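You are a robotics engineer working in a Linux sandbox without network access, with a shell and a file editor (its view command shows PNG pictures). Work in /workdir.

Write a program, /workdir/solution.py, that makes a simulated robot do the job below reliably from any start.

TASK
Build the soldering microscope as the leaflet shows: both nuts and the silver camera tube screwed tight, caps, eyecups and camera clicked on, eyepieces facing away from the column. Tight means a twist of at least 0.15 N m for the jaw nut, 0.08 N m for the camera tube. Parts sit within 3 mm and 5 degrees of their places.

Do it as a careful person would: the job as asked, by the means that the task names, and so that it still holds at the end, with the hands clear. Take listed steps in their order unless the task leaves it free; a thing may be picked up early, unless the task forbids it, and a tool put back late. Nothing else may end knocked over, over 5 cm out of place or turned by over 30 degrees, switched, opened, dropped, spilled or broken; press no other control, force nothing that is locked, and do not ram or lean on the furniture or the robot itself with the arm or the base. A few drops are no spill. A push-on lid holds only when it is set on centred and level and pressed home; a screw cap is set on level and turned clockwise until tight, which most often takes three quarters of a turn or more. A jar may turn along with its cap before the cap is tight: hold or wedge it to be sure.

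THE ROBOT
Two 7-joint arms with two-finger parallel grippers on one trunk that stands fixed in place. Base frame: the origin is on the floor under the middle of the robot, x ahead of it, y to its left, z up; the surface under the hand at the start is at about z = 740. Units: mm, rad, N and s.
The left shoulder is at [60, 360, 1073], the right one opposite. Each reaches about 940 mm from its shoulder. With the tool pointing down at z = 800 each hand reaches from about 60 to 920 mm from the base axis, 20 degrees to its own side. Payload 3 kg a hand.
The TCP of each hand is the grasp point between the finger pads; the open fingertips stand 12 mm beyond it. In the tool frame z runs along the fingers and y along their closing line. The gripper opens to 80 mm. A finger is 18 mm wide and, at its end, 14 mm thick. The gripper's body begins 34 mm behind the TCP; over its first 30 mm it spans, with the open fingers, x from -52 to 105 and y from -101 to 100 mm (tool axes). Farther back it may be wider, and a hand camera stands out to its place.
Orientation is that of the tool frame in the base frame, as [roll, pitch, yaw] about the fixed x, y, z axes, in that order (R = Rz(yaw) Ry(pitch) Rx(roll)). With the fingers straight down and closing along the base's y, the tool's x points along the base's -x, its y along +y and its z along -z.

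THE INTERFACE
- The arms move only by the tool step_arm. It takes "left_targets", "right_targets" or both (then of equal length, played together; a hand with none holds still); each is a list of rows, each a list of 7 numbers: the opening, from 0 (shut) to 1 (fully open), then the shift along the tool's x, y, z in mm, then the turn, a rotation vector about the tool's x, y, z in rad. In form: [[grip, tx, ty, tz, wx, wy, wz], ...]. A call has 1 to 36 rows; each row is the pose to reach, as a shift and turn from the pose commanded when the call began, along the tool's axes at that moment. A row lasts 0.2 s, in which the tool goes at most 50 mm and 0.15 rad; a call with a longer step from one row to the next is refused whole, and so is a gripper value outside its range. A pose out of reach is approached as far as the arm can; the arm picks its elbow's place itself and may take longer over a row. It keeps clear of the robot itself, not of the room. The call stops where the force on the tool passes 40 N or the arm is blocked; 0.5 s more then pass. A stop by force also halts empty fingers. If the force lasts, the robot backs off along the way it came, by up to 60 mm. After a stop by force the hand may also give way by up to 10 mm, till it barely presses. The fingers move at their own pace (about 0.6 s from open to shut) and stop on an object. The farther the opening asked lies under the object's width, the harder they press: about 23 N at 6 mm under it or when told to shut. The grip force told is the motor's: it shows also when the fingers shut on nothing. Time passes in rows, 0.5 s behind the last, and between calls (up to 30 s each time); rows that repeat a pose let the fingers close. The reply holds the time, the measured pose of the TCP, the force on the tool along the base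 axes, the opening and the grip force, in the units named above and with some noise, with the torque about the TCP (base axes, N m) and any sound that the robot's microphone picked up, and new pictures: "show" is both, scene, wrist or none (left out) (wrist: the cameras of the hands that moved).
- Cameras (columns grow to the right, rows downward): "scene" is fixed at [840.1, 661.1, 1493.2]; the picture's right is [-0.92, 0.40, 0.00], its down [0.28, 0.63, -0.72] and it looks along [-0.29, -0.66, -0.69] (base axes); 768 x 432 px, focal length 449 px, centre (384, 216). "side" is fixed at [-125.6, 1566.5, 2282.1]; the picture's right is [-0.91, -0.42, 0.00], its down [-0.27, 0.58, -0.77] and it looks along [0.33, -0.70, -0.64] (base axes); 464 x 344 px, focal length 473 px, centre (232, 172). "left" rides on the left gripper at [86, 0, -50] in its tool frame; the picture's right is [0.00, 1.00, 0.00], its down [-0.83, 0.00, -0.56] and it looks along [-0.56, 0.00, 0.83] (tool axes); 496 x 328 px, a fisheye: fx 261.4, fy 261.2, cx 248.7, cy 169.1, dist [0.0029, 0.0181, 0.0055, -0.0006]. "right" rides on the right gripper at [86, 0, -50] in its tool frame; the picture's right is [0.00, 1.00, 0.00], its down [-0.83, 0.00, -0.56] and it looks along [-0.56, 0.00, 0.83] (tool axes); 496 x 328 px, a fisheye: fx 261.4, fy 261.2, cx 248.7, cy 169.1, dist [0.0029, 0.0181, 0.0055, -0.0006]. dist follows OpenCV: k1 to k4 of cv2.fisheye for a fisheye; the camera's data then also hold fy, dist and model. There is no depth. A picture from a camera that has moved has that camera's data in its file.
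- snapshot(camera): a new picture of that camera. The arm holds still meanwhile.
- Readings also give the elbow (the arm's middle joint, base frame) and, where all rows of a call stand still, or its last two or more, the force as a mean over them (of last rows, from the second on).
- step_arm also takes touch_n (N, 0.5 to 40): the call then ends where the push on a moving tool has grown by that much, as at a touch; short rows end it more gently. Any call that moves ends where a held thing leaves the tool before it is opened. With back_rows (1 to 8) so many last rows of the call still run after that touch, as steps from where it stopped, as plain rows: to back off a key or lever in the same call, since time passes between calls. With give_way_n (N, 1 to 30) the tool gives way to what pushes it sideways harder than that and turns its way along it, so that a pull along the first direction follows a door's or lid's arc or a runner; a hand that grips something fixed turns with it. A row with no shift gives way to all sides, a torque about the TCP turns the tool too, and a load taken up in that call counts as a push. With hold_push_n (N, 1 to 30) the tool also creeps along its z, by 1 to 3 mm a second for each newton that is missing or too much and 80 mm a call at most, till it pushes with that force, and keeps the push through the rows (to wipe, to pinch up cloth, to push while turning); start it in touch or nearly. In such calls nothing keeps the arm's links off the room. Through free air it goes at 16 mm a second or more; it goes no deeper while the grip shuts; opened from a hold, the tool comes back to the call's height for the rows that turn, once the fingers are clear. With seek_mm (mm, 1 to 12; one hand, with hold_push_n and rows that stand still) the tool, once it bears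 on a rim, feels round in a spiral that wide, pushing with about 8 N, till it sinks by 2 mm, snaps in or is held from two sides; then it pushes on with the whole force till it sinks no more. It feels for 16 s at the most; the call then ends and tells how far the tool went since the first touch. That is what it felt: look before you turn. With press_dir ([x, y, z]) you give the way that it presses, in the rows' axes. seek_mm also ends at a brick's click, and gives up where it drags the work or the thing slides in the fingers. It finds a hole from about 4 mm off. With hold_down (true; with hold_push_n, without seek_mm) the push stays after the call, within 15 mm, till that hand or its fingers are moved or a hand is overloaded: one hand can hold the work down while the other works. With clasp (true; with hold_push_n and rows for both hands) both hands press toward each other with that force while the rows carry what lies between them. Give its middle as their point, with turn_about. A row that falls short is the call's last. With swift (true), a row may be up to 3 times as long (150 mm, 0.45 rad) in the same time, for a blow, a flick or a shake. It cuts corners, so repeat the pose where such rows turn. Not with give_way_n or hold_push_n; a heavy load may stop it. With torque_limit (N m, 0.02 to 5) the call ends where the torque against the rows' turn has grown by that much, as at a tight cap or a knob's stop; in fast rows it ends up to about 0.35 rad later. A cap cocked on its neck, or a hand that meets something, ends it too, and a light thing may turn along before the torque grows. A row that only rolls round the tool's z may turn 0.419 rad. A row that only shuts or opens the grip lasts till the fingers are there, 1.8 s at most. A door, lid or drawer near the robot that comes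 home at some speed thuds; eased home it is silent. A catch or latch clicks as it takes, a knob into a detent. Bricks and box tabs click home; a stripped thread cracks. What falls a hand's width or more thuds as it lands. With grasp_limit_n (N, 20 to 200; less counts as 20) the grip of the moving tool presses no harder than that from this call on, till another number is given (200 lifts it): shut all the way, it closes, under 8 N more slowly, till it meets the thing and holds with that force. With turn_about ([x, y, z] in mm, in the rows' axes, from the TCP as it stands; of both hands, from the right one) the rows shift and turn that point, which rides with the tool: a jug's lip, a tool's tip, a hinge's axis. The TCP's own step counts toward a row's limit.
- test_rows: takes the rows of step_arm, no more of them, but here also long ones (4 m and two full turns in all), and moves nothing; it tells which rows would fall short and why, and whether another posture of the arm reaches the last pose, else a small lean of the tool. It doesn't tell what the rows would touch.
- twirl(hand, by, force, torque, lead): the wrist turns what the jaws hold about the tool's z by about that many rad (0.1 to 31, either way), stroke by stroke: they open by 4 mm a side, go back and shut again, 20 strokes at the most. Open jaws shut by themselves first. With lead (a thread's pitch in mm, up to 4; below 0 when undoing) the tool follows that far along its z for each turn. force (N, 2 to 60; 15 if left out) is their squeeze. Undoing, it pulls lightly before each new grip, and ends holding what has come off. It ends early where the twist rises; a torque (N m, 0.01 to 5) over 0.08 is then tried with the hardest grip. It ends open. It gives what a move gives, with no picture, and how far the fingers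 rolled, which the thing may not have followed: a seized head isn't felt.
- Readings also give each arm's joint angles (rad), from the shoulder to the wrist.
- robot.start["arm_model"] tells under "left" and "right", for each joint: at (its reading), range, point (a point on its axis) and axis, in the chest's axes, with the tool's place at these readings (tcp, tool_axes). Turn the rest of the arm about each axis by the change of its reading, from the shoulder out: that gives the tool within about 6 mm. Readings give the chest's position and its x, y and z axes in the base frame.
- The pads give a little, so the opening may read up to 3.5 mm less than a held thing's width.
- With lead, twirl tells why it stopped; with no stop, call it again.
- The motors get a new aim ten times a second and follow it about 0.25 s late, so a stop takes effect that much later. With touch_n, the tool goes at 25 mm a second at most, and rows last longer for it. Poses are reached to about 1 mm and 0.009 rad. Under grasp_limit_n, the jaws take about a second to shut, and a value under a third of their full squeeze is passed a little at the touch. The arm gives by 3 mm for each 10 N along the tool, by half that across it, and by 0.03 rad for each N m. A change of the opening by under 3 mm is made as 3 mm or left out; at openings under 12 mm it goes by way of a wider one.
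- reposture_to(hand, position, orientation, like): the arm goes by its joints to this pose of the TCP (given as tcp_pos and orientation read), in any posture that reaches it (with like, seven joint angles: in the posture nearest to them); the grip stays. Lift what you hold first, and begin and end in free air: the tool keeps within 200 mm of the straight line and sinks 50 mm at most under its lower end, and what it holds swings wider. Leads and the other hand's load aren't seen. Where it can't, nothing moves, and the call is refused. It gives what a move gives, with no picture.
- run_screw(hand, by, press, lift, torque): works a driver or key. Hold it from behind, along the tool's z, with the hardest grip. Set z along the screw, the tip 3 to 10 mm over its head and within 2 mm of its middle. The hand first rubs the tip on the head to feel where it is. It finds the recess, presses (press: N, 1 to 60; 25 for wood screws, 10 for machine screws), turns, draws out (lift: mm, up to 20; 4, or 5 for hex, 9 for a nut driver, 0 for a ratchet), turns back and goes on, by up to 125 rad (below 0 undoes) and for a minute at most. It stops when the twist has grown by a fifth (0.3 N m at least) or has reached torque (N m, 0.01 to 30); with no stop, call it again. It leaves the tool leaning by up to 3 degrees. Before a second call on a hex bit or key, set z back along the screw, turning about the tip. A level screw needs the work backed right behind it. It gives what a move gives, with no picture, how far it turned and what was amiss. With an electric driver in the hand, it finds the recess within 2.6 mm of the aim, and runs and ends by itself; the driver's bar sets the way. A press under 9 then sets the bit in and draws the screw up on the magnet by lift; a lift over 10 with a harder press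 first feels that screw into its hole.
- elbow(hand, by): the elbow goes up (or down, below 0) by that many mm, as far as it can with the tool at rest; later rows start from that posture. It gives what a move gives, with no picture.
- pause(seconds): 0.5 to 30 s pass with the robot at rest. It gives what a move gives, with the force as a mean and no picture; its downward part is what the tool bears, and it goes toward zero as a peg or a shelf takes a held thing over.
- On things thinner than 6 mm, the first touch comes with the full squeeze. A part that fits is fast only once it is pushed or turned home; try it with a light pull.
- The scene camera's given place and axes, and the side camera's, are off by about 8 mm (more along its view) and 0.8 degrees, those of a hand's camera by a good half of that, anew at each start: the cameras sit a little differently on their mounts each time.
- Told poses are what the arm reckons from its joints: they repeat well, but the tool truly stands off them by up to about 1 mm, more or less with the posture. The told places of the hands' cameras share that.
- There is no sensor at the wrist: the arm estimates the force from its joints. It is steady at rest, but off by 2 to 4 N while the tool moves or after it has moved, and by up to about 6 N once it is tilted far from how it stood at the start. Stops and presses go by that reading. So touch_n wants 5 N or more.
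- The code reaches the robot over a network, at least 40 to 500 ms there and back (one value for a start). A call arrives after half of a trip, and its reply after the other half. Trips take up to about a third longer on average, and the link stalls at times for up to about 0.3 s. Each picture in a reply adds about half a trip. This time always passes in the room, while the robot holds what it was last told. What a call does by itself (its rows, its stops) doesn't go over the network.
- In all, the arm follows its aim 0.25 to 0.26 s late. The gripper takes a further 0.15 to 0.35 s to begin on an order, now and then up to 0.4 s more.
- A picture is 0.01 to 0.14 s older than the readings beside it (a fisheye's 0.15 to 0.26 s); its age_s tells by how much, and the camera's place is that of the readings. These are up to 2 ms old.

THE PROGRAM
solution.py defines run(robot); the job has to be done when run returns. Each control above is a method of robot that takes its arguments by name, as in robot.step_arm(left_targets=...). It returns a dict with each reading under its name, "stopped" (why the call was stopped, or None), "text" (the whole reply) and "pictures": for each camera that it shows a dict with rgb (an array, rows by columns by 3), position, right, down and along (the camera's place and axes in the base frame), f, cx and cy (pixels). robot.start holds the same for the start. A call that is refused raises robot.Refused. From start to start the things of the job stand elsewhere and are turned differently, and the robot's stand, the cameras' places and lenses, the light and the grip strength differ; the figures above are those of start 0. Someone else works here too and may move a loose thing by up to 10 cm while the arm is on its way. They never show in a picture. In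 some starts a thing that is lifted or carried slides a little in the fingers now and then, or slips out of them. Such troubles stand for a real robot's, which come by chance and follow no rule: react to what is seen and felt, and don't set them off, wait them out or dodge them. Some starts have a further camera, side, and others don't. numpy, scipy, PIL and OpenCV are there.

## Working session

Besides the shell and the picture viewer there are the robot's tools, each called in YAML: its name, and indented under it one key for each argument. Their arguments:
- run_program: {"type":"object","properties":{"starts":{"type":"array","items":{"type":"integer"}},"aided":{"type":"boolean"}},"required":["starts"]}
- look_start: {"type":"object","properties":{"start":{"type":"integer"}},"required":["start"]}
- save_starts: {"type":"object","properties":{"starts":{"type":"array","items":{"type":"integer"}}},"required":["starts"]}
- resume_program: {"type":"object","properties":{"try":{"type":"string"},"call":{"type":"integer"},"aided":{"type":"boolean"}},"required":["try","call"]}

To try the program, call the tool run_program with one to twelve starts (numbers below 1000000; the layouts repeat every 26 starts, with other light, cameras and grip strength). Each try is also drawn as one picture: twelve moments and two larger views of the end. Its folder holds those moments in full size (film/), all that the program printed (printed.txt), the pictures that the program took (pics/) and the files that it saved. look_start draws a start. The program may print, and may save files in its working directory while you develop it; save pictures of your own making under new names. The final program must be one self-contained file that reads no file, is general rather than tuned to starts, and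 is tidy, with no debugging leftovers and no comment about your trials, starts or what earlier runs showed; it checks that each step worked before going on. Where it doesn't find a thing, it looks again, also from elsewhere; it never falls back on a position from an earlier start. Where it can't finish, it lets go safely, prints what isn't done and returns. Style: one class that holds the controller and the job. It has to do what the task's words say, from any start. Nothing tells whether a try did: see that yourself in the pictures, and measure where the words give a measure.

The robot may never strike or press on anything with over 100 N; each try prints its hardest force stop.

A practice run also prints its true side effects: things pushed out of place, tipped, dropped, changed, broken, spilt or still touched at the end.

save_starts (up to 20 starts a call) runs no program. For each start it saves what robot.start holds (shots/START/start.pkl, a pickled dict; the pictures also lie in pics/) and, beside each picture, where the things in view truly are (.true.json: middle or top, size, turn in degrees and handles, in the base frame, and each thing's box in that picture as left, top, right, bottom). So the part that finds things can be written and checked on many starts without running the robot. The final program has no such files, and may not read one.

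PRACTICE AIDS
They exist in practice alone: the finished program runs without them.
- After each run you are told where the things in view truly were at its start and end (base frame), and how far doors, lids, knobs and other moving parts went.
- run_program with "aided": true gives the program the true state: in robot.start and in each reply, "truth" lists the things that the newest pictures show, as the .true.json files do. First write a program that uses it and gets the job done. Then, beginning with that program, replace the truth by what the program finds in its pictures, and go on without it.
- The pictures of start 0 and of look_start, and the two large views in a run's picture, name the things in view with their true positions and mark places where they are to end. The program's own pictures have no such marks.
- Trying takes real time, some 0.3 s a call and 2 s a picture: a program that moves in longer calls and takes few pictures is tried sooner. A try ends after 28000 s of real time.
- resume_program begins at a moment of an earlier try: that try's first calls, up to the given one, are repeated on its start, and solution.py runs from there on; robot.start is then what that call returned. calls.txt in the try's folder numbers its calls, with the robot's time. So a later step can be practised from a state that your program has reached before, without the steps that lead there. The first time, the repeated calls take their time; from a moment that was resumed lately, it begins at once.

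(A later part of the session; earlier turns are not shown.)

```bash
cd /workdir && cat dev/j5_screw.py dev/j6_job.py
```

```text
    # ------------------------------------------------------------ screwing, pressing and straightening

    def offset(self, step):
        """The shift and turn by which a built part is off its seat."""
        return to_twist(inverse(self.built[step.support].T @ step.seat) @ self.built[step.name].T)

    def come_over(self, step, options, turns, height):
        """Takes a hand over a built part with one of these grips, and looks where the part is now.

        Returns the stance and the part's pose, as it is to be held, on its support.
        """
        thing, support = self.built[step.name], self.built[step.support]
        seats = [support.T @ step.seat @ pose(z=height) @ turn for turn in turns]
        stance = self.best_stance(options, seats, 55 * seats[0][:3, 2], self.scene(thing))
        if stance.cost > MOST_AWKWARD:
            raise RuntimeError(f"no hand can get at the {step.name}")
        seat = inverse(support.T) @ stance.T
        self.reach_for(stance)
        self.locate_work(support, thing.T, self.look_round(stance.hand, self.near(support, thing.T), thing.T))
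        return stance, seat

    def free_turns(self, hand, T, grip, scene, most):
        """The angles, at most so far apart, between which a hand can turn a part about its z."""
        body, fingers = hand_points(opening_for(grip))
        ends = []
        for sign in (-1, 1):
            angle, q = 0.0, self.joints(hand)
            usual = self.posture(hand, T @ grip.T, scene, q, 1.0)[0]
            while abs(angle) < most:
                tool = T @ pose(yaw=angle + 0.1 * sign) @ grip.T
                cost, q = self.posture(hand, tool, scene, q, 1.0)
                if (cost > usual + 1 or carried_clearance(body, tool[None], scene)[0] < 8
                        or carried_clearance(fingers, tool[None], scene)[0] < 0.5):
                    break
                angle += 0.1 * sign
            ends.append(angle)
        if ends[1] - ends[0] <= most:
            return ends
        middle = np.clip(0, ends[0] + most / 2, ends[1] - most / 2)
        return middle - most / 2, middle + most / 2

    def stroke(self, step, hand, grip, T, start, angle, **options):
        """Grips a part at that pose, turns it clockwise and lets go. Tells whether it turned freely."""
        self.glide(hand, T @ pose(yaw=start) @ grip.T)
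        self.glide(hand, opening=grip.width - SQUEEZE)
        if self.now[hand + "_grip_width"] < grip.width - 4:
            self.forget(self.built.pop(step.name), T[:3, 3])
            raise RuntimeError("it has come off its stud")
        free = self.glide(hand, T @ pose(yaw=start - angle) @ grip.T, **options)
        twist = self.now[hand + "_ft_torque"][2]
        self.glide(hand, opening=opening_for(grip))
        self.note("stroke", round(angle, 1), free, round(twist - self.now[hand + "_ft_torque"][2], 2))
        return free

    def screw(self, step):
        """Turns a part down its thread stroke by stroke, till it takes its torque twice running.

        The last strokes are short, and on the tube the pads then lie across the way in which the
        head, which is loose in the objective, drags it along. The arm springs back from a stop,
        so a plain stroke comes last.
        """
        thing, support = self.built[step.name], self.built[step.support]
        height = np.clip(self.offset(step)[2], 0, step.thread)
        height = step.thread if height > step.thread - 1.5 else height
        turns = [pose(), pose(yaw=PI)] if step.kind == "tube" else symmetries(step.kind)
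        stance, seat = self.come_over(step, GRIPS[step.kind], turns, height)
        hand, grip, T = stance.hand, stance.grip, support.T @ seat
        self.glide(hand, T @ pose(z=20) @ grip.T)
        self.glide(hand, T @ grip.T, step=5, touch_n=8)
        low, high = self.free_turns(hand, T, grip, self.scene(thing), 2.8)
        if high - low < 0.3:
            raise RuntimeError("there is no room to turn it")
        self.note("screw", hand, grip.tilt / DEG, round(low, 1), round(high, 1), height)
        left, stops = 2 * PI * height, 0
        while stops < 3 and left > -12:
            angle = min(max(left - 1.5, 0.4), high - low)
            limit = {"torque_limit": step.torque + (0.06 if left > -6 else 0.03)} if left < 1.9 and stops < 2 else {}
            T = support.T @ seat @ pose(z=max(left, 0) / (2 * PI) - height)
            free = self.stroke(step, hand, grip, T, np.clip(angle / 2, low + angle, high), angle, **limit)
            stops = 0 if free and stops < 2 else stops + 1
            left -= angle
        self.note("SCREWED", step.name, stops, round(left, 1))
        thing.T, thing.fast = support.T @ step.seat, stops == 3
        self.glide(hand, opening=grip.width + 4 * JAW_PLAY if step.kind == "tube" else None)
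        self.back_off(hand)
        if step.kind == "tube":
            self.locate_head(hand)
        if not thing.fast:
            self.locate(thing, self.look_round(hand, [thing], thing.T), [1, 1, 3, 0.01, 0.01, 1e-4])
            raise RuntimeError("it does not get tight")

    def push_home(self, step):
        """Presses a part with the fingertips till it clicks."""
        thing, support = self.built[step.name], self.built[step.support]
        stance, seat = self.come_over(step, PUSHES[step.kind], symmetries(step.kind), 0)
        hand, T = stance.hand, support.T @ seat
        self.glide(hand, T @ pose(z=9) @ stance.grip.T, step=15)
        self.sounds = []
        self.glide(hand, T @ pose(z=-3) @ stance.grip.T, step=1.5, touch_n=7)
        thing.fast = self.press_home(hand, -T[:3, 2])
        self.back_off(hand)
        if not thing.fast:
            thing.support = None
            del self.built[step.name]
            raise RuntimeError("it does not click")

    def head_error(self):
        return wrap(heading(self.built["base"].T) - heading(self.built["head"].T))

    def locate_head(self, hand):
        """Finds how far the head has been turned."""
        head = self.built["head"]
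        group, top = self.carried_by(head), head.T @ pose(-20, 0, 100)
        views = self.look_round(hand, group, top)
        turns = [head.T @ pose(yaw=yaw) @ inverse(head.T) for yaw in np.arange(-96, 37, 12) * DEG]
        item = max((self.sight(group, views, [1, 1, 0.6, 0.008, 0.008, 0.1], head.T, turn) for turn in turns),
                   key=lambda item: item.support)
        if item.support < HINT:
            raise RuntimeError("the head is not seen")
        self.move(head, item.T)

    def head_handles(self):
        """The kind and pose of the outermost round thing on each eye tube."""
        for name, tube in zip(("first", "second"), EYE_TUBES):
            outer = self.built.get(name + " cup") or self.built.get(name + " eyepiece")
            yield (outer.kind, outer.T) if outer else ("eyepiece", self.built["head"].T @ tube @ pose(z=-41))

    def straighten_head(self):
        """Turns the head till the eyepieces face away from the column."""
        head = self.built["head"]
        for _ in range(5):
            self.note("head error", round(self.head_error() / DEG, 1))
            if abs(self.head_error()) < 2 * DEG:
                return
            angle = np.clip(self.head_error(), -0.7, 0.7)
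            turn, best = head.T @ pose(yaw=angle) @ inverse(head.T), SimpleNamespace(cost=MOST_AWKWARD)
            scene, rest = self.scene(), self.scene(*self.carried_by(head))
            for kind, T in self.head_handles():
                for hand, grip, spin in product(HANDS, GRIPS[kind], symmetries(kind)[::2]):
                    stance = self.stances(hand, grip, [T @ spin], 45 * T[:3, 2], scene)
                    if stance.cost < best.cost:
                        after = self.stances(hand, grip, [turn @ T @ spin], 45 * turn[:3, :3] @ T[:3, 2], rest)
                        stance.cost = max(stance.cost, after.cost)
                        best = min(best, stance, key=lambda stance: stance.cost)
            if best.cost == MOST_AWKWARD:
                raise RuntimeError("no hand can get at the head")
            hand, hold = best.hand, inverse(head.T) @ best.T
            self.reach_for(best)
            self.locate_work(head, best.T, self.look_round(hand, self.carried_by(head), best.T))
            self.glide(hand, head.T @ hold @ pose(z=25) @ best.grip.T)
            self.grasp(hand, head.T @ hold, best.grip)
            angle = np.clip(self.head_error(), -0.7, 0.7)
            for share in np.linspace(0, 1, 2 + int(abs(angle) / 0.15))[1:]:
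                self.glide(hand, head.T @ pose(yaw=share * angle) @ hold @ best.grip.T, step=4)
            self.move(head, head.T @ pose(yaw=angle) @ inverse(head.T))
            best.way = 45 * (head.T @ hold)[:3, 2]
            best.high = shifted(self.aim[hand], best.way)
            self.glide(hand, opening=opening_for(best.grip))
            self.back_off(hand)
            self.locate_head(hand)
        raise RuntimeError("the head does not stay straight")

    # ------------------------------------------------------------ the job

    def recover(self):
        """Brings the hands into free air, and puts back what they hold."""
        for hand in HANDS:
            thing, stance = self.held[hand], self.stance[hand]
            if thing and (not self.holds(hand) or "left the tool" in self.now["text"]):
                self.held[hand] = None
                self.forget(thing, self.tool(hand)[:3, 3])
            if stance:
                if not self.held[hand] and self.opening[hand] < opening_for(stance.grip):
                    self.glide(hand, opening=opening_for(stance.grip))
                self.back_off(hand)
            if self.held[hand]:
                self.set_down(thing.origin)

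    def persist(self, action, *arguments):
        """Tries an action again and again, each time from a safe state."""
        for tries_left in range(5, -1, -1):
            try:
                self.recover()
                return action(*arguments)
            except RuntimeError as trouble:
                self.note("TROUBLE", trouble)
                if not tries_left:
                    raise

    def prepare(self, step):
        """A plan for a step. Till there is one, the part or its neighbours are set aside."""
        for _ in range(6):
            self.account_for_parts()
            goal = self.built[step.support].T @ step.seat
            goals, axis = [goal @ turn for turn in symmetries(step.kind)], goal[:3, 2]
            things = self.loose(step.kind)
            things = ([thing for thing in things if thing.lift is not None]
                      or [thing for thing in things if thing.down] or things)
            plan = things[0].down not in (None, FOOT) and self.plan_aside(things[0])
            if plan:
                self.carry(plan)
                continue
            for hover in (50, 27):
                plan = self.plan(things, goals, axis * (step.lead + hover))
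                if plan:
                    return plan
            self.set_aside(things[0], goals, axis * (step.lead + hover))
        raise RuntimeError(f"no hand can bring the {step.name} to its place")

    def do(self, step):
        if step.name not in self.built:
            if step.kind in ("holder", "column", "arm", "head"):
                self.make_room()
            plan = self.prepare(step)
            self.pick(plan)
            self.put(plan, step)
        thing = self.built[step.name]
        if step.thread and not thing.fast:
            self.screw(step)
        if step.click and not thing.fast:
            self.push_home(step)
        if step is STEPS[-1]:
            self.locate_head(next(hand for hand in HANDS if self.stance[hand]))
        if step.kind == "tube" or step is STEPS[-1]:
            self.straighten_head()

    def rest(self):
        for hand in HANDS:
            self.park(hand)

    def let_go(self, hand):
        """Sets what a hand holds down on whatever is under it."""
        self.glide(hand, shifted(self.aim[hand], UP * (TABLE_Z - self.aim[hand][2, 3])), step=5, touch_n=8)
        self.glide(hand, opening=FULLY_OPEN)
        self.glide(hand, shifted(self.aim[hand], HOVER * UP))

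    def build(self):
        done = 0
        try:
            self.persist(self.survey)
            for step in STEPS:
                self.persist(self.do, step)
                done += 1
        except (RuntimeError, LookupError) as trouble:
            print(f"Stopped, as {trouble}. Not done: {', '.join(step.name for step in STEPS[done:])}.")
        try:
            self.persist(self.rest)
        except RuntimeError as trouble:
            print(f"The arms are not parked, as {trouble}.")
            for hand in filter(self.held.get, HANDS):
                with suppress(RuntimeError):
                    self.let_go(hand)


def run(robot):
    MicroscopeBuilder(robot).build()
```

```bash
cd /workdir && cat dev/j1_core.py dev/j2_see.py
```

```text
# ---------------------------------------------------------------- the controller and the job

class MicroscopeBuilder:
    """Drives the two arms and builds the microscope. A step that goes wrong raises RuntimeError."""

    def __init__(self, robot):
        self.robot = robot
        self.now, self.sounds = dict(robot.start), []
        self.arms, self.aim, self.opening, self.mount = {}, {}, {}, {}
        for hand in HANDS:
            arm = read_arm(robot.start["arm_model"][hand], robot.start["chest position"])
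            arm.pedestal = solid("unknown", 90, 600, 1170, pose(*arm.point[0][:2]))
            arm.side = np.sign(arm.point[0][1])
            self.arms[hand] = arm
            self.aim[hand] = self.tool(hand)
            self.opening[hand] = FULLY_OPEN
            self.mount[hand] = inverse(self.tool(hand)) @ camera_pose(robot.start["pictures"][hand])
        self.held, self.stance = dict.fromkeys(HANDS), dict.fromkeys(HANDS)
        self.things, self.built, self.hints, self.lost = [], {}, {kind: [] for kind in KIT}, set()
        self.room, self.bounds = UNSEEN_ROOM, None
        self.chance = np.random.default_rng(0)

    # ------------------------------------------------------------ readings and plain moves

    def call(self, control, **options):
        try:
            reply = getattr(self.robot, control)(**options)
        except self.robot.Refused as refusal:
            raise RuntimeError(f"{control} was refused: {refusal}") from refusal
        self.now.update(reply)
        self.sounds += [line for line in reply["text"].splitlines() if line.startswith("heard")]
        return reply

    def tool(self, hand):
        return pose(*self.now[hand + "_tcp_pos"], *self.now[hand + "_orientation"][::-1])

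    def joints(self, hand):
        return np.array(self.now[hand + "_joint angles"], float)

    def glide(self, hand, goal=None, opening=None, step=40.0, rest=0, **options):
        """Sets the fingers, then moves the tool straight by so many mm a row. Tells whether it got there.

        Only a move that feels its way may stop short.
        """
        goal = self.aim[hand] if goal is None else goal
        wait = opening is not None
        if wait:
            self.opening[hand] = float(np.clip(opening, 0, FULLY_OPEN))
        while True:
            way = to_twist(inverse(self.aim[hand]) @ goal)
            turn = 0.06 if "torque_limit" in options else 0.41 if abs(way[:5]).max() < 1e-6 else 0.12
            count = max(1, int(np.ceil(max(np.linalg.norm(way[:3]) / step, np.linalg.norm(way[3:]) / turn))))
            shares = np.minimum(np.arange(1 - wait, count + rest + 1) / count, 1)
            rows = [[self.opening[hand] / FULLY_OPEN, *(way * share).tolist()] for share in shares[:36]]
            reply = self.call("step_arm", **{hand + "_targets": rows}, **options)
            self.aim[hand] = rigid(self.aim[hand] @ from_twist(rows[-1][1:]))
            short = reply["stopped"] or "out of reach" in reply["text"]
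            if short or "hold_push_n" in options:
                self.aim[hand] = self.tool(hand)
                if "left the tool" in reply["text"] or not options.keys() & {"touch_n", "hold_push_n", "torque_limit"}:
                    raise RuntimeError(f"the {hand} hand stopped short: {reply['stopped'] or 'out of reach'}")
                return not short
            if len(shares) <= 36:
                return True
            wait = False

    def look(self, hand, goal=None):
        """Moves there and takes a picture with that hand's camera."""
        self.glide(hand, goal, rest=2, show="wrist")
        picture = self.now["pictures"].get(hand) or self.call("snapshot", camera=hand)["pictures"][hand]
        tool = self.tool(hand)
        view = make_view(picture, tool @ self.mount[hand], hand,
                         placed(hand_solids(self.now[hand + "_grip_width"]), tool))
        view.tool = tool
        return view

    # ------------------------------------------------------------ moves through the room

    def scene(self, *without):
        """The solids of the room and of all things that are not in a hand."""
        skip = [*without, *self.held.values()]
        return join(self.room, *[solids_of(t) for t in self.things if not any(t is s for s in skip)])

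    def obstacles(self, hand):
        """The scene, the other arm, and the space in which parts that are missing may stand."""
        other = HANDS[hand == "left"]
        centres = arm_balls(self.arms[other], self.joints(other))[0][0]
        return join(self.scene(), self.arms[other].pedestal, solid("unknown", 115, -110, 15, self.tool(other)),
                    *[solid("unknown", 0.9 * r, -r, r, pose(*c)) for c, r in zip(centres, BALL_RADII)],
                    *[layer(tops(ready_shape(kind)).max()) for kind in GRIPS if self.missing(kind)])

    def riding_points(self, hand):
        """Points on the hand and on what it holds, in the tool frame."""
        points = list(hand_points(self.now[hand + "_grip_width"]))
        if self.held[hand]:
            points.append(apply(self.held[hand].in_hand, surface_points(SHAPES[self.held[hand].kind], 14)))
        return np.vstack(points)

    def posture(self, hand, T, scene, near=None, pull=0.03):
        """The cost and the joint angles of the best posture at a tool pose."""
        arm = self.arms[hand]
        Q = arm_postures(arm, T)
        if not len(Q):
            return np.inf, None
        near = self.joints(hand) if near is None else near
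        costs = posture_costs(arm, Q) + pull * ((Q - near) ** 2).sum(1)
        best = np.argsort(costs)[:60]
        gaps = link_clearance(arm, Q[best], scene)[0]
        costs = np.where(gaps > 5, costs[best] + (np.maximum(55 - gaps, 0) / 30) ** 2, np.inf)
        return costs.min(), Q[best[costs.argmin()]]

    def lifted_postures(self, hand, q, scene):
        """Postures like this one, with the tool higher up and drawn in."""
        arm = self.arms[hand]
        T, found = arm_links(arm, q)[2][0], []
        inward = np.r_[unit(arm.point[0][:2] - T[:2, 3]), 0]
        for height in (900, 990, 1080, 1170, 1260):
            for draw in (0, 50, 120) if height > T[2, 3] + 30 else ():
                cost, lifted = self.posture(hand, shifted(T, inward * draw + UP * (height - T[2, 3])), scene, q, 1.0)
                if cost < 5:
                    found.append(lifted)
                    break
        return found

    def stray_postures(self, hand, start, goal, scene, count):
        """Postures somewhere between two others, with the tool at chance places over the bench."""
        arm, found = self.arms[hand], []
        for share in self.chance.random(count):
            near = start + share * (goal - start)
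            T = pose(yaw=self.chance.normal(0, 0.4)) @ arm_links(arm, near)[2][0]
            T[:3, 3] = self.chance.uniform((250, -400, 950), (700, 400, 1330))
            cost, q = self.posture(hand, T, scene, near, 0.3)
            if cost < 6:
                found.append(q)
        return found

    def nearby_postures(self, hand, q, scene, count):
        """Postures like this one, with the tool at chance places round about."""
        T = arm_links(self.arms[hand], q)[2][0]
        shifts = np.c_[self.chance.normal(0, 70, (count, 2)), self.chance.uniform(0, 150, count)]
        found = [self.posture(hand, shifted(T, shift), scene, q, 1.0) for shift in shifts]
        return [near for cost, near in found if cost < 6]

    def route(self, hand, goal):
        """Postures by which the arm gets to the goal posture, clear of everything."""
        arm, points, start = self.arms[hand], self.riding_points(hand), self.joints(hand)
        scene = self.obstacles(hand)

        def gaps(Q):
            links, tools = link_clearance(arm, Q, scene)
            return np.minimum(links, carried_clearance(points, tools, join(scene, arm.pedestal))), tools[:, :3, 3]

        def clear(a, b):
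            along, path = gaps(np.linspace(a, b, 3 + int(abs(b - a).max() / 0.05)))
            wanted = np.minimum(*[along[end] - 3 + 0.25 * np.linalg.norm(path - path[end], axis=1) for end in (0, -1)])
            return (along >= np.minimum(wanted, 28)).all()

        if clear(start, goal):
            return [goal]
        nodes, tried = [start, goal], {(0, 1): False}
        more = self.lifted_postures(hand, start, scene) + self.lifted_postures(hand, goal, scene)
        for _ in range(6):
            nodes += [q for q in more if gaps(q)[0][0] > 18]
            lengths = np.linalg.norm(np.array(nodes)[:, None] - nodes, axis=2) + 0.3
            while True:
                for (i, j), is_clear in tried.items():
                    if not is_clear:
                        lengths[i, j] = lengths[j, i] = 0
                way = shortest_way(lengths)
                untried = [leg for leg in map(tuple, map(sorted, zip(way, way[1:]))) if leg not in tried]
                if not untried:
                    break
                tried[untried[0]] = clear(*[nodes[k] for k in untried[0]])
            if way:
                return [nodes[k] for k in way[1:]]
            more = (self.stray_postures(hand, start, goal, scene, 16)
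                    + self.nearby_postures(hand, start, scene, 8) + self.nearby_postures(hand, goal, scene, 8))
        raise RuntimeError(f"no clear way for the {hand} arm")

    def swing(self, hand, q, T, splits=3):
        """Moves an arm by its joints. With a load a long move may be refused, and is then halved."""
        angles = Rotation.from_matrix(T[:3, :3]).as_euler("xyz")
        try:
            reply = self.call("reposture_to", hand=hand, position=T[:3, 3].tolist(),
                              orientation=angles.tolist(), like=q.tolist())
        except RuntimeError:
            if not splits:
                return self.glide(hand, T)
            middle = (self.joints(hand) + q) / 2
            self.swing(hand, middle, arm_links(self.arms[hand], middle)[2][0], splits - 1)
            return self.swing(hand, q, T, splits - 1)
        self.aim[hand] = self.tool(hand) if reply["stopped"] else T
        if reply["stopped"]:
            raise RuntimeError(f"the {hand} arm was stopped: {reply['stopped']}")

    def travel(self, hand, T, q=None):
        """Takes the tool to a pose in free air, round whatever is in the way."""
        arm = self.arms[hand]
        if q is None:
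            cost, q = self.posture(hand, T, self.obstacles(hand))
            if cost == np.inf:
                raise RuntimeError(f"the {hand} arm cannot reach there")
        for via in self.route(hand, q):
            self.stance[hand] = None
            for leg in straight_legs(arm, self.joints(hand), via):
                self.swing(hand, leg, T if leg is q else arm_links(arm, leg)[2][0])

    def park(self, hand):
        T = parking_pose(self.arms[hand])
        if np.linalg.norm(self.tool(hand)[:3, 3] - T[:3, 3]) > 20:
            self.travel(hand, T)

    def make_way(self, hand):
        self.park(HANDS[hand == "left"])

    def reach_for(self, stance):
        """Takes a hand to where its straight way to a grasp begins."""
        hand = stance.hand
        self.make_way(hand)
        self.travel(hand, stance.high, stance.q)
        self.stance[hand] = stance
        if not self.held[hand]:
            self.opening[hand] = opening_for(stance.grip)

    def back_off(self, hand):
        """Draws a hand back along that straight way."""
        stance = self.stance[hand]
        way = unit(stance.way)
        left = (stance.high[:3, 3] - self.aim[hand][:3, 3]) @ way
        if left > 20:
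            self.glide(hand, shifted(self.aim[hand], 15 * way), step=5)
        if left > 3:
            self.glide(hand, shifted(self.aim[hand], (stance.high[:3, 3] - self.aim[hand][:3, 3]) @ way * way))

    # ------------------------------------------------------------ finding things

    def look_from(self, hand, point, bearing, slant, distance):
        """A picture of a point from the nearest clear place in that direction, if there is one."""
        self.make_way(hand)
        scene, points = self.obstacles(hand), self.riding_points(hand)
        back = -apply(pose(yaw=bearing, pitch=-slant), [0, 0, -1.0])
        for further in range(0, 240, 30):
            T = aimed_tool(self.mount[hand], point + back * (distance + further), bearing, slant)
            if carried_clearance(points, T[None], join(scene, self.arms[hand].pedestal))[0] > 30:
                cost, q = self.posture(hand, T, scene)
                if cost < 2.5:
                    self.travel(hand, T, q)
                    return [self.look(hand)]
        return []

    def overview(self, stray=0.0):
        """Pictures from high up that cover the bench, from places that stray so far from the usual."""
        views = []
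        for hand in HANDS:
            side = self.arms[hand].side
            for x, y, bearing, slant in OVERVIEW:
                eye = np.r_[[x, y * side] + self.chance.uniform(-stray, stray, 2), 1130]
                views += self.look_from(hand, eye, bearing * side * DEG, slant * DEG, 0)
        return views

    def look_about(self, point):
        """Close pictures of a place from several sides."""
        views = []
        for hand in sorted(HANDS, key=lambda hand: np.linalg.norm(self.arms[hand].point[0] - point)):
            ahead = np.arctan2(*(point - self.arms[hand].point[0])[1::-1])
            for turn, slant in ((-1.1, 0.5), (0, 0.15), (0, 0.7), (1.1, 0.5)) if len(views) < 3 else ():
                views += self.look_from(hand, point, ahead + turn, slant, 200)
        return views

    def calibrate(self, base, views):
        """Corrects each camera's mount, and the views, by how the base plate looks in them."""
        item = guess(SHAPES["base"], base.T, level_doubt(6, 0.04, 0.7))
        errors = fine_fit([item], views, self.scene(base), (5, 3, 1.5, 0.9), calibrate=True)
        base.T = item.T
        for hand in HANDS:
            self.mount[hand] = self.mount[hand] @ from_twist(errors[hand])
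        for view in views:
            view.T = view.tool @ self.mount[view.hand]

    def missing(self, kind):
        return KIT[kind].count - sum(thing.kind == kind for thing in self.things)

    def add(self, kind, T):
        """A thing has a support once it is built on. One that only sits there has a way to be lifted,
        and one that has fallen a direction that points down."""
        thing = SimpleNamespace(kind=kind, T=T, support=None, lift=None, fast=False, down=None)
        self.things.append(thing)
        return thing

    def forget(self, thing, place):
        """Takes a thing for missing, and notes where to look for it first."""
        self.things = [other for other in self.things if other is not thing]
        self.hints[thing.kind] = [np.r_[place[:2], TABLE_Z]]
        self.lost.add(thing.kind)

    def racks(self, kind):
        return [thing for thing in self.things if thing.kind == KIT[kind].rack]

    def find_base(self, views):
        """The base is found before the cameras are calibrated, so each trial fit calibrates them."""
        trials = []
        for T in likely_poses(SHAPES["base"], 1, views, self.bounds, {}, 3, self.room):
            for yaw in (0, PI):
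                trials.append(guess(SHAPES["base"], T @ pose(yaw=yaw), level_doubt(6, 0.04, 0.7)))
                fine_fit(trials[-1:], best_views(views, T[:3, 3], 8), BENCH, (4, 2, 1), calibrate=True)
        best = max(trials, key=lambda item: item.support, default=None)
        if best is None or best.support < FAINT:
            raise RuntimeError("the base is not found")
        return self.add("base", best.T)

    def candidates(self, kind, way, views, bounds, maps, count, floor=0):
        """Fits of a part that lies in a way at the likeliest places, each with the support for a
        pose that looks alike."""
        scene = self.scene(*self.racks(kind)) if way.rack else self.scene()
        doubt = level_doubt(4, 0.1 if way.turns else 1e-4, *((1.5, 0.04) if way.down else ()))
        doubt = [4, 15, 0.5, 1e-4, 0.02, 0.02] if kind == "leaflet" else doubt
        for T in likely_poses(way.shape, way.turns, views, bounds, maps, count, scene, floor):
            near = best_views(views, T[:3, 3] + 10 * UP, 6)
            poses = [T @ pose(yaw=2 * PI * k / way.alike) for k in range(max(1, way.alike // max(way.turns, 1)))]
            *rivals, best = sorted((fit(way.shape, turned, doubt, near, scene, turned) for turned in poses),
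                                   key=lambda item: item.support)
            best.kind, best.way, best.down, best.views = kind, way, way.down, near
            best.rank, best.rival = best.support, rivals[-1].support if rivals else 0.0
            yield best

    def lost_candidates(self, kind, views, bounds, maps):
        """Fits of a part that may have fallen over, off its rack, onto the base or against something."""
        items, scene = [], self.scene(*self.racks(kind))
        for down, floor in product([None, *FALLS[kind][0]], (0, PLATE_TOP)):
            items += self.candidates(kind, lie(kind, down), views, bounds, maps, 2 if floor else 4, floor)
        for item in items:
            halves = [placed(SHAPES[kind], item.way.rest), SHAPES[item.way.rack]] if item.way.rack else []
            for half, other in zip(halves, halves[::-1]):
                if fit(half, item.T, level_doubt(1, 0.02), item.views, join(scene, placed(other, item.T))).support < FAINT:
                    item.support = 0.0
        for item in sorted(items, key=evidence)[-3:]:
            if HINT < item.support < 0.55 and not item.way.rack:
                leaning = leaning_fit(item, item.views, self.scene())
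                if evidence(leaning) > 1.2 * evidence(item):
                    item.T, item.support, item.seen, item.down = leaning.T, leaning.support, leaning.seen, item.down or FOOT
        for item in items:
            item.rank, item.rival = evidence(item) * (0.92 if item.down else 1), 1.0
        return items

    def find(self, kinds, views, place=None):
        """Adds the missing things of these kinds that the views show clearly on the bench, all over
        it or round a place, and notes where others may lie."""
        bounds, maps, items, hints = np.array(self.bounds), {}, [], {kind: [] for kind in kinds}
        if place is not None:
            bounds = np.clip(np.repeat(place[:2], 2) + [-160, 160, -160, 160], bounds[[0, 0, 2, 2]], bounds[[1, 1, 3, 3]])
        for kind in filter(self.missing, kinds):
            items += (self.lost_candidates(kind, views, bounds, maps) if kind in self.lost
                      else self.candidates(kind, lie(kind), views, bounds, maps, 4 + 3 * KIT[kind].count))
        for item in sorted(items, key=lambda item: -item.rank):
            kind, spot = item.kind, np.r_[item.T[:2, 3], TABLE_Z]
            others = [thing for thing in self.things if thing.kind != item.way.rack]
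            points = apply(item.T, surface_points(item.shape[item.shape["drawn"]], 10))
            solids = join(*[solids_of(thing) for thing in others if thing.kind != "leaflet" or kind not in self.lost])
            if not self.missing(kind) or distances(solids, points).min() < (-7 if item.down else -4):
                continue
            close = place is not None and np.linalg.norm(spot - place) < 40
            if item.support > CLEAR and (close or kind == "leaflet" or item.rival < 0.85 * item.support):
                if kind in self.lost and hints[kind]:
                    continue
                self.things = others
                self.add(kind, item.T @ item.way.rest).down = item.down
                if item.way.rack:
                    self.add(item.way.rack, item.T)
            elif (item.support > (HINT if place is None else FAINT) and not close
                  and all(np.linalg.norm(spot - hint) > 30 for hint in hints[kind])):
                hints[kind].append(spot)
        for kind in kinds:
            self.hints[kind] = hints[kind][:3] + self.hints[kind]

    def search(self, kind):
        """Looks for the missing parts of a kind: where they may lie, and then all over the bench."""
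        for _ in range(16):
            if not self.missing(kind):
                self.hints[kind] = []
                return
            place = self.hints[kind].pop(0) if self.hints[kind] else None
            views = self.overview(40) if place is None else self.look_about(place)
            if views:
                self.find([kind], views, place)
        raise LookupError(f"a {kind} is not found")

    def account_for_parts(self):
        for kinds in SEARCH_ORDER:
            for kind in kinds:
                self.search(kind)

    def survey(self):
        """Finds the bench, the base and the parts, and calibrates the hand cameras on the way."""
        views = self.overview(0 if self.bounds is None else 40)
        corner = bench_corner(views)
        x, y = corner[:2, 3]
        self.bounds = (x + 12, x + 650, y + 15, y + 1180)
        self.room, self.things = join(BENCH, placed(SURROUNDINGS, corner)), []
        base = self.built["base"] = self.find_base(views)
        self.calibrate(base, views)
        self.find(SEARCH_ORDER[0], views)
        self.find(["leaflet"], views)
        for hand in HANDS[::-1]:
            for bearing, slant in CALIBRATION:
                views += self.look_from(hand, apply(base.T, [10, 0, 25]),
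                                        bearing * self.arms[hand].side * DEG, slant * DEG, 200)
        self.calibrate(base, views)
        for kinds in SEARCH_ORDER:
            self.find(kinds, views)
```

```bash
cd /workdir && cat dev/j3_plan.py dev/c8_plan.py dev/c7_search.py
```

```text
    # ------------------------------------------------------------ choosing a grasp

    def stances(self, hand, grip, poses, way, scene, shape=join()):
        """The cheapest of the part's poses for a hand with that grip, which comes and goes by a way.

        The part's shape is given where it may itself be in the way of the open hand.
        """
        body, fingers = hand_points(opening_for(grip))
        best = SimpleNamespace(cost=np.inf)
        for T in poses:
            tool = T @ grip.T
            lowest = min(apply(tool, body)[:, 2].min(), apply(tool, fingers)[:, 2].min())
            if tool[2, 2] > 0.3 or lowest < TABLE_Z or not len(arm_postures(self.arms[hand], tool, 0.1)):
                continue
            path = np.array([shifted(tool, way * share) for share in (0, 0.07, 0.2, 0.45, 0.7, 1)])
            scene_now = join(scene, self.arms[hand].pedestal, placed(shape, T))
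            body_gap = carried_clearance(body, path, scene_now).min()
            finger_gap = carried_clearance(fingers, path[:4], scene_now).min()
            cost = (max(22 - body_gap, 0) ** 2 / 150 + max(5 - finger_gap, 0) ** 2 / 15
                    + 0.75 * angle_between(way, -tool[:3, 2]) ** 2)
            if body_gap < 2.5 or finger_gap < 0.5 or cost > best.cost:
                continue
            low_cost, low = self.posture(hand, tool, scene, pull=0.02)
            if cost + low_cost < best.cost:
                high_cost, high = self.posture(hand, path[-1], scene, low, 1.0)
                cost += max(low_cost, (low_cost + high_cost) / 2)
                if cost < best.cost:
                    best = SimpleNamespace(cost=cost, hand=hand, grip=grip, T=T, way=way, high=path[-1], q=high)
        return best

    def best_stance(self, options, poses, way, scene):
        """The cheapest hand and grip for a part that stays where it is."""
        return min((self.stances(hand, grip, poses, way, scene) for grip in options for hand in HANDS),
                   key=lambda stance: stance.cost)

    def plan(self, things, goals, way, away=(), most=MOST_AWKWARD, enough=0.0):
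        """The cheapest choice of a thing, a hand and a grip to take it to one of the goal poses, or
        one that is cheap enough, if there is one with some other things out of the way."""
        best = SimpleNamespace(cost=most, thing=None)
        for slant, thing in product((None, SLANTED_LIFT), things):
            scene = self.scene(thing, *away)
            lift = slant if slant is not None else HOVER * UP if thing.lift is None else thing.lift
            if slant is not None and (best.thing or thing.lift is not None or not lifts_clear(thing, lift, scene)):
                continue
            shape = SHAPES[thing.kind] if thing.down else join()
            for grip in sorted(grips_for(thing), key=lambda grip: grip.cost + grip.tilt ** 2):
                starts = grasp_poses(thing, grip.skew)
                for hand in HANDS if max(grip.cost + 0.4, enough) < best.cost else ():
                    take = self.stances(hand, grip, starts, lift, scene, shape)
                    if grip.cost + take.cost < best.cost:
                        put = self.stances(hand, grip, goals, way, scene, shape)
                        cost = grip.cost + take.cost + put.cost
                        if cost < best.cost:
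                            best = SimpleNamespace(cost=cost, thing=thing, take=take, put=put)
        return best if best.thing else None

    def roomy_places(self, thing):
        """The places on the bench where a hand has most room, also once the microscope stands."""
        grid = bench_grid((self.bounds[0] + 45, 760, -400, 400), 15).reshape(-1, 3)
        scene = join(self.scene(thing)[1:], *microscope(self.built["base"].T))
        room = np.minimum(distances(scene, grid + 5 * UP) + 65,
                          distances(scene[tops(scene) > TABLE_Z + 36], grid + 36 * UP)).clip(0, 140)
        room -= 0.1 * abs(grid[:, 0] - 560) + 0.03 * np.linalg.norm(grid - thing.T[:3, 3], axis=1)
        for _ in range(5):
            place = grid[room.argmax()]
            room[np.linalg.norm(grid - place, axis=1) < 70] = -1e3
            yield place

    def rests(self, thing, place, down):
        """The part as it might lie at a place, in each turn for which there is room."""
        way, scene = lie(thing.kind, down), self.scene(thing)[1:]
        for yaw in np.arange(0, 2 * PI / way.turns, PI / 4) if way.turns else [0]:
            there = SimpleNamespace(kind=thing.kind, T=pose(*place, yaw) @ way.rest, lift=None, down=down)
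            if distances(scene, surface_points(solids_of(there), 15)).min() > 20:
                yield there

    def plan_aside(self, thing, away=(), goals=None, way=None):
        """A plan that takes a part to a roomy place, and to one from where it can go on to the goals.

        A fallen part is stood up, or else laid so that it can be stood up or go on from there.
        A squat one may be let go at a lean, from which it settles.
        """
        def poses(things, leans):
            return [leaning(thing.kind, T, lean) for there in things for T in grasp_poses(there) for lean in leans]

        def onward(there):
            return (self.plan([there], goals, way, [thing], MOST_AWKWARD, 5) or there.down not in (None, FOOT)
                    and self.plan([there], poses(standing, tips), HOVER * UP, [thing], MOST_AWKWARD, 5))

        upright = [] if thing.kind in ("head", "board") else [FOOT if KIT[thing.kind].rack else None]
        tips = (0, -0.3, 0.3) if thing.down and thing.kind in SQUAT else (0,)
        others = [down for down in FALLS[thing.kind][0] if thing.down and goals and down[2] <= thing.down[2] < 0.9]
        others = FALLS[thing.kind][0][:1] if thing.down == TOP and goals else others
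        for down in upright + others:
            for place in self.roomy_places(thing):
                standing = [there for first in upright for there in self.rests(thing, place, first)]
                rests = [there for there in self.rests(thing, place, down) if goals is None or onward(there)]
                plan = rests and self.plan([thing], poses(rests, tips), HOVER * UP, away, MOST_AWKWARD + 3)
                if plan:
                    return plan

    def loose(self, kind=None):
        return [thing for thing in self.things
                if thing.kind in GRIPS and thing.support is None and kind in (None, thing.kind)]

    def set_aside(self, thing, goals=None, way=None, keep=()):
        """Moves a part to a roomy place, or else the neighbour that is in the way of it."""
        def gap(other):
            return distances(solids_of(other), thing.T[:3, 3])

        keep = [thing, *keep]
        neighbours = sorted((other for other in self.loose() if other.kind not in ("head", "board")
                             and gap(other) < 170 and not any(other is kept for kept in keep)),
                            key=lambda other: (other.kind == "column", gap(other)))
        plan = self.plan_aside(thing, (), goals, way)
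        if plan:
            return self.carry(plan)
        for count, neighbour in enumerate(neighbours, 1):
            away = neighbours[:count]
            if goals and self.plan([thing], goals, way, away) or self.plan_aside(thing, away, goals, way):
                return self.set_aside(neighbour, keep=keep)
        raise RuntimeError(f"no hand can get at the {thing.kind}")

    def cost_by_then(self, thing, step):
        """How awkward a loose part will be to take at its step, if the microscope is near it by then."""
        before = STEPS[:STEPS.index(step)]
        grown = join(*microscope(self.built["base"].T)[:len(before) + 1])
        if KIT[thing.kind].rack or distances(grown, thing.T[:3, 3]) > 220:
            return 0.0
        gone = [other for earlier in before for other in self.loose(earlier.kind)]
        scene, cost = join(self.scene(thing, *gone), grown), np.inf
        for grip, hand in product(GRIPS[thing.kind], HANDS):
            if cost > 3:
                stance = self.stances(hand, grip, grasp_poses(thing, grip.skew), HOVER * UP, scene)
                cost = min(cost, grip.cost + stance.cost)
        return cost

    def make_room(self):
        """Sets aside the parts that will be hard to take once the microscope has grown."""
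        for step in STEPS:
            self.account_for_parts()
            for thing in self.loose(step.kind):
                cost = self.cost_by_then(thing, step)
                plan = cost > 3 and self.plan_aside(thing)
                if plan and plan.cost < cost - 1:
                    self.carry(plan)


# ---------------------------------------------------------------- postures

def posture_costs(arm, Q):
    """How awkward postures are: near a joint's stop, stretched, or with the elbow out or down."""
    points, axes, _ = arm_links(arm, Q)
    room = np.minimum(Q - arm.limits[:, 0], arm.limits[:, 1] - Q)
    return (12 * (np.maximum(0.45 - room, 0) ** 2).sum(1) + 6 * np.maximum(1.15 - Q[:, 3], 0) ** 2
            + 2 * axes[:, 3, 2] ** 2 + 0.05 * (Q[:, [2, 4]] ** 2).sum(1)
            + 3 * (points[:, 3, 2] < points[:, 4, 2] - 150))


def link_clearance(arm, Q, scene):
    """The least gap between the links and the scene or the arm's own pedestal, and the tool poses."""
    centres, tools = arm_balls(arm, Q)
    gaps = (distances(scene, centres) - BALL_RADII).min(1)
    own = (distances(arm.pedestal, centres[:, 5:]) - BALL_RADII[5:]).min(1)
    return np.minimum(gaps, own + 15), tools


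def carried_clearance(points, tools, scene):
    """The least gap between the scene and points that ride with the tool, for each tool pose."""
    return distances(scene, points @ tools[:, :3, :3].transpose(0, 2, 1) + tools[:, None, :3, 3]).min(1)


def straight_legs(arm, start, end):
    """Postures that split a joint move so that the tool keeps near a straight line on each leg."""
    share = np.linspace(0, 1, 9)[:, None]
    path = arm_links(arm, start + share * (end - start))[2][:, :3, 3]
    bulge = np.linalg.norm(path - path[0] - share * (path[-1] - path[0]), axis=1).max()
    if bulge < 130 and path[:, 2].min() > min(path[0, 2], path[-1, 2]) - 30:
        return [end]
    middle = (start + end) / 2
    return straight_legs(arm, start, middle) + straight_legs(arm, middle, end)


def shortest_way(lengths):
    """The nodes from the first to the second of a graph (0 is no link), or none."""
    before = csgraph.dijkstra(lengths, indices=1, return_predecessors=True)[1]
    way = [0] if before[0] >= 0 else []
    while way and way[-1] != 1:
        way.append(int(before[way[-1]]))
    return way


def aimed_tool(mount, eye, bearing, slant):
    """The tool pose that has its camera at the eye, looking along a bearing at a slant from below."""
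    camera = pose(*eye, bearing) @ pose(pitch=-slant) @ pose(yaw=PI / 2, roll=PI)
    return camera @ inverse(mount)


def opening_for(grip):
    return min(grip.width + 2 * JAW_PLAY, FULLY_OPEN)


def lifts_clear(thing, way, scene):
    points = surface_points(solids_of(thing), 10)
    return all(distances(scene, points + share * way).min() > 5 for share in (0.2, 0.5, 1))


def parking_pose(arm):
    return pose(330, 20 + 390 * arm.side, 1300) @ TOOL_DOWN


# Places of a hand camera over the left half of the bench: x, y, bearing and slant in degrees.
OVERVIEW = [(330, 330, 0, 15), (330, 90, 0, 15), (480, 60, -30, 5), (470, 200, -80, 12),
            (660, 90, 15, 28), (640, 330, 0, 28), (640, 260, 85, 15), (430, 290, 45, 18)]

# Bearings and slants in degrees from which the left camera sees the base to be calibrated.
CALIBRATION = [(-90, 35), (-20, 10), (-20, 48), (60, 35)]

HOVER = 70.0    # How far over a grasp or a seat's mouth the hand looks first.
SLANTED_LIFT = np.array([-30.0, 0.0, 60.0])    # For a part at the end of an arm's reach.
JAW_PLAY = 5.0    # The gap between each open finger and the part.
SQUEEZE = 8.0    # How far under a part's width the fingers are told to shut.
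GIVE = 0.3    # By how many mm the arm gives for each newton.
MOST_AWKWARD = 9.0    # The highest cost of a grasp that is still used.


# ---------------------------------------------------------------- searching the bench

# The share of a shape's edges that has to show: to be worth a closer look, to count as seen where
# it is expected, and to count as found.
HINT, FAINT, CLEAR = 0.17, 0.25, 0.38

SEARCH_ORDER = (("column", "head", "arm", "holder", "board"),
                ("sleeve", "eyepiece", "ring", "camera", "lens", "cup", "cap", "nut"), ("jaw", "tube"))


def bench_grid(bounds, cell):
    x, y = np.meshgrid(np.arange(*bounds[:2], cell), np.arange(*bounds[2:], cell), indexing="ij")
    return np.stack([x, y, np.full(x.shape, TABLE_Z)], -1).astype(np.float32)


def search_image(view):
    """The picture's logarithm, with a fourth layer that is 1 where the hand is not in the way."""
    if not hasattr(view, "layers"):
        rows, columns = view.image.shape[:2]
        pixels = np.stack(np.meshgrid(np.arange(2, columns, 4), np.arange(2, rows, 4)), -1)
        free = cast(view.blockers, view.T[:3, 3], pixel_rays(view, pixels.reshape(-1, 2)))[1] < 0
        free = ndimage.binary_erosion(free.reshape(pixels.shape[:2]), iterations=3, border_value=1)
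        view.layers = np.dstack([cv2.GaussianBlur(np.log(view.image + 25), (0, 0), 0.9),
                                 cv2.resize(free.astype(np.float32), (columns, rows))])
    return view.layers


def edge_map(views, grid):
    """Over a level grid, the edges that the views agree on: complex numbers at twice their angle."""
    total, count = np.zeros(grid.shape[:2], np.complex64), np.zeros(grid.shape[:2], np.float32)
    for view in views:
        near = np.linalg.norm(grid[..., :2] - view.T[:2, 3], axis=-1) < 1.3 * (view.T[2, 3] - TABLE_Z)
        if near.any():
            part = np.ix_(near.any(1), near.any(0))
            pixels = project(view, grid[part])
            flat = sample(search_image(view), pixels)
            seen = near[part] & in_picture(view, pixels, 5) & (flat[..., 3] > 0.9)
            slope = cv2.Sobel(flat, -1, 0, 1)[..., :3] + 1j * cv2.Sobel(flat, -1, 1, 0)[..., :3]
            total[part] += seen * (slope ** 2).sum(-1) / ((abs(slope) ** 2).sum(-1) + 0.35)
            count[part] += seen
    return total / (count + 0.7)


def outline(shape):
    """The level edges that a shape on the bench shows from all round: points, angles and weights."""
    found = []
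    for bearing in np.arange(0.3, 2 * PI, PI / 3):
        camera = pose(0, 0, TABLE_Z, bearing, -0.5) @ pose(z=470, roll=PI)
        blank = {"rgb": np.zeros((500, 500, 3)), "f": 330, "cx": 250, "cy": 250}
        found.append(visible_edges(make_view(blank, camera), placed(shape, pose(z=TABLE_Z)), BENCH, 2.0))
    points, tangents, trust = (np.concatenate([getattr(e, name) for e in found])
                               for name in ("points", "tangents", "trust"))
    heights = np.round((points[:, 2] - TABLE_Z) / 4).astype(int).clip(0)
    trust = trust * (abs(tangents[:, 2]) < 0.6) * (heights < 55)
    shares = np.bincount(heights, trust) / trust.sum()
    keep = (trust > 0) & np.isin(heights, np.argsort(-shares)[:6]) & (shares[heights] > 0.03)
    normals = np.arctan2(tangents[:, 1], tangents[:, 0]) + PI / 2
    return points[keep, :2], 4 * heights[keep], normals[keep], trust[keep] / trust[keep].sum()


def likely_poses(shape, turns, views, bounds, maps, count, scene, floor=0):
    """The free places on a floor that high over the bench where the edges look most like the shape's."""
    points, heights, normals, weights = outline(shape)
    heights = heights + floor
    middle = (points.min(0) + points.max(0)) / 2
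    radius = np.linalg.norm(points - middle, axis=1).max()
    cell = 2.5 if radius < 50 else 5.0
    grid, half = bench_grid(bounds, cell), int(radius / cell) + 2
    for height in set(heights):
        if (height, cell) not in maps:
            maps[height, cell] = edge_map(views, grid + np.float32([0, 0, height]))
    steps = int(np.ceil(2 * PI / turns * radius / (1.6 * cell))) if turns else 1
    best, best_yaw = np.zeros(grid.shape[:2]), np.zeros(grid.shape[:2])
    for yaw in np.arange(steps) * 2 * PI / max(turns, 1) / steps:
        cells = np.round((points - middle) @ pose(yaw=yaw)[:2, :2].T / cell).astype(int) + half
        score = 0
        for height in set(heights):
            kernel, level = np.zeros((2 * half + 1,) * 2, np.complex64), heights == height
            np.add.at(kernel, tuple(cells[level].T), weights[level] * np.exp(2j * (normals[level] + yaw)))
            for part in (np.real, np.imag):
                score = score + cv2.filter2D(part(maps[height, cell]), -1, part(kernel),
                                             borderType=cv2.BORDER_CONSTANT)
        best_yaw[score > best], best = yaw, np.maximum(best, score)
    grid = grid + floor * UP
    best *= (distances(scene, grid + 8 * UP) > 6) & (distances(scene, grid - UP) < 0)
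    peaks = np.argwhere((best == ndimage.maximum_filter(best, int(radius / cell) + 3)) & (best > 0.08))
    peaks = sorted(map(tuple, peaks), key=lambda peak: -best[peak])[:count]
    return [pose(*grid[peak], best_yaw[peak]) @ pose(*-middle) for peak in peaks if best[peak] > 0.35 * best.max()]


def best_views(views, point, count):
    """The views that have a point nearest and in sight."""
    def remoteness(view):
        pixel = project(view, point)[None]
        hidden = not in_picture(view, pixel[0], 10) or sample(search_image(view), pixel)[0, 3] < 0.5
        return np.linalg.norm(point - view.T[:3, 3]) + 1000 * hidden
    return sorted(views, key=remoteness)[:count]


def bench_corner(views):
    """The pose of the bench's near right corner, from the two long straight edges that meet there."""
    grid = bench_grid((120, 1000, -850, 500), 2.5)
    edges = edge_map(views, grid)
    lines = []
    for yaw in np.arange(-10, 10.1, 0.5) * DEG:
        spot = np.round(apply(pose(yaw=-yaw), grid)[..., :2] / 2.5).astype(int) + 600
        along = np.real(edges * np.exp(-2j * yaw))
        near = np.bincount(spot[..., 0].ravel(), (along * (grid[..., 0] < 600)).ravel())
        ahead = (spot[..., 0] > near.argmax()) & (grid[..., 1] < -440)
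        right = np.bincount(spot[..., 1].ravel(), (-along * ahead).ravel())
        near, right = (ndimage.gaussian_filter1d(sums, 1.0) for sums in (near, right))
        lines.append((near.max() + right.max(), yaw, near.argmax(), right.argmax()))
    _, yaw, x, y = max(lines)
    return pose(yaw=yaw) @ pose(2.5 * (x - 600), 2.5 * (y - 600), TABLE_Z)
```

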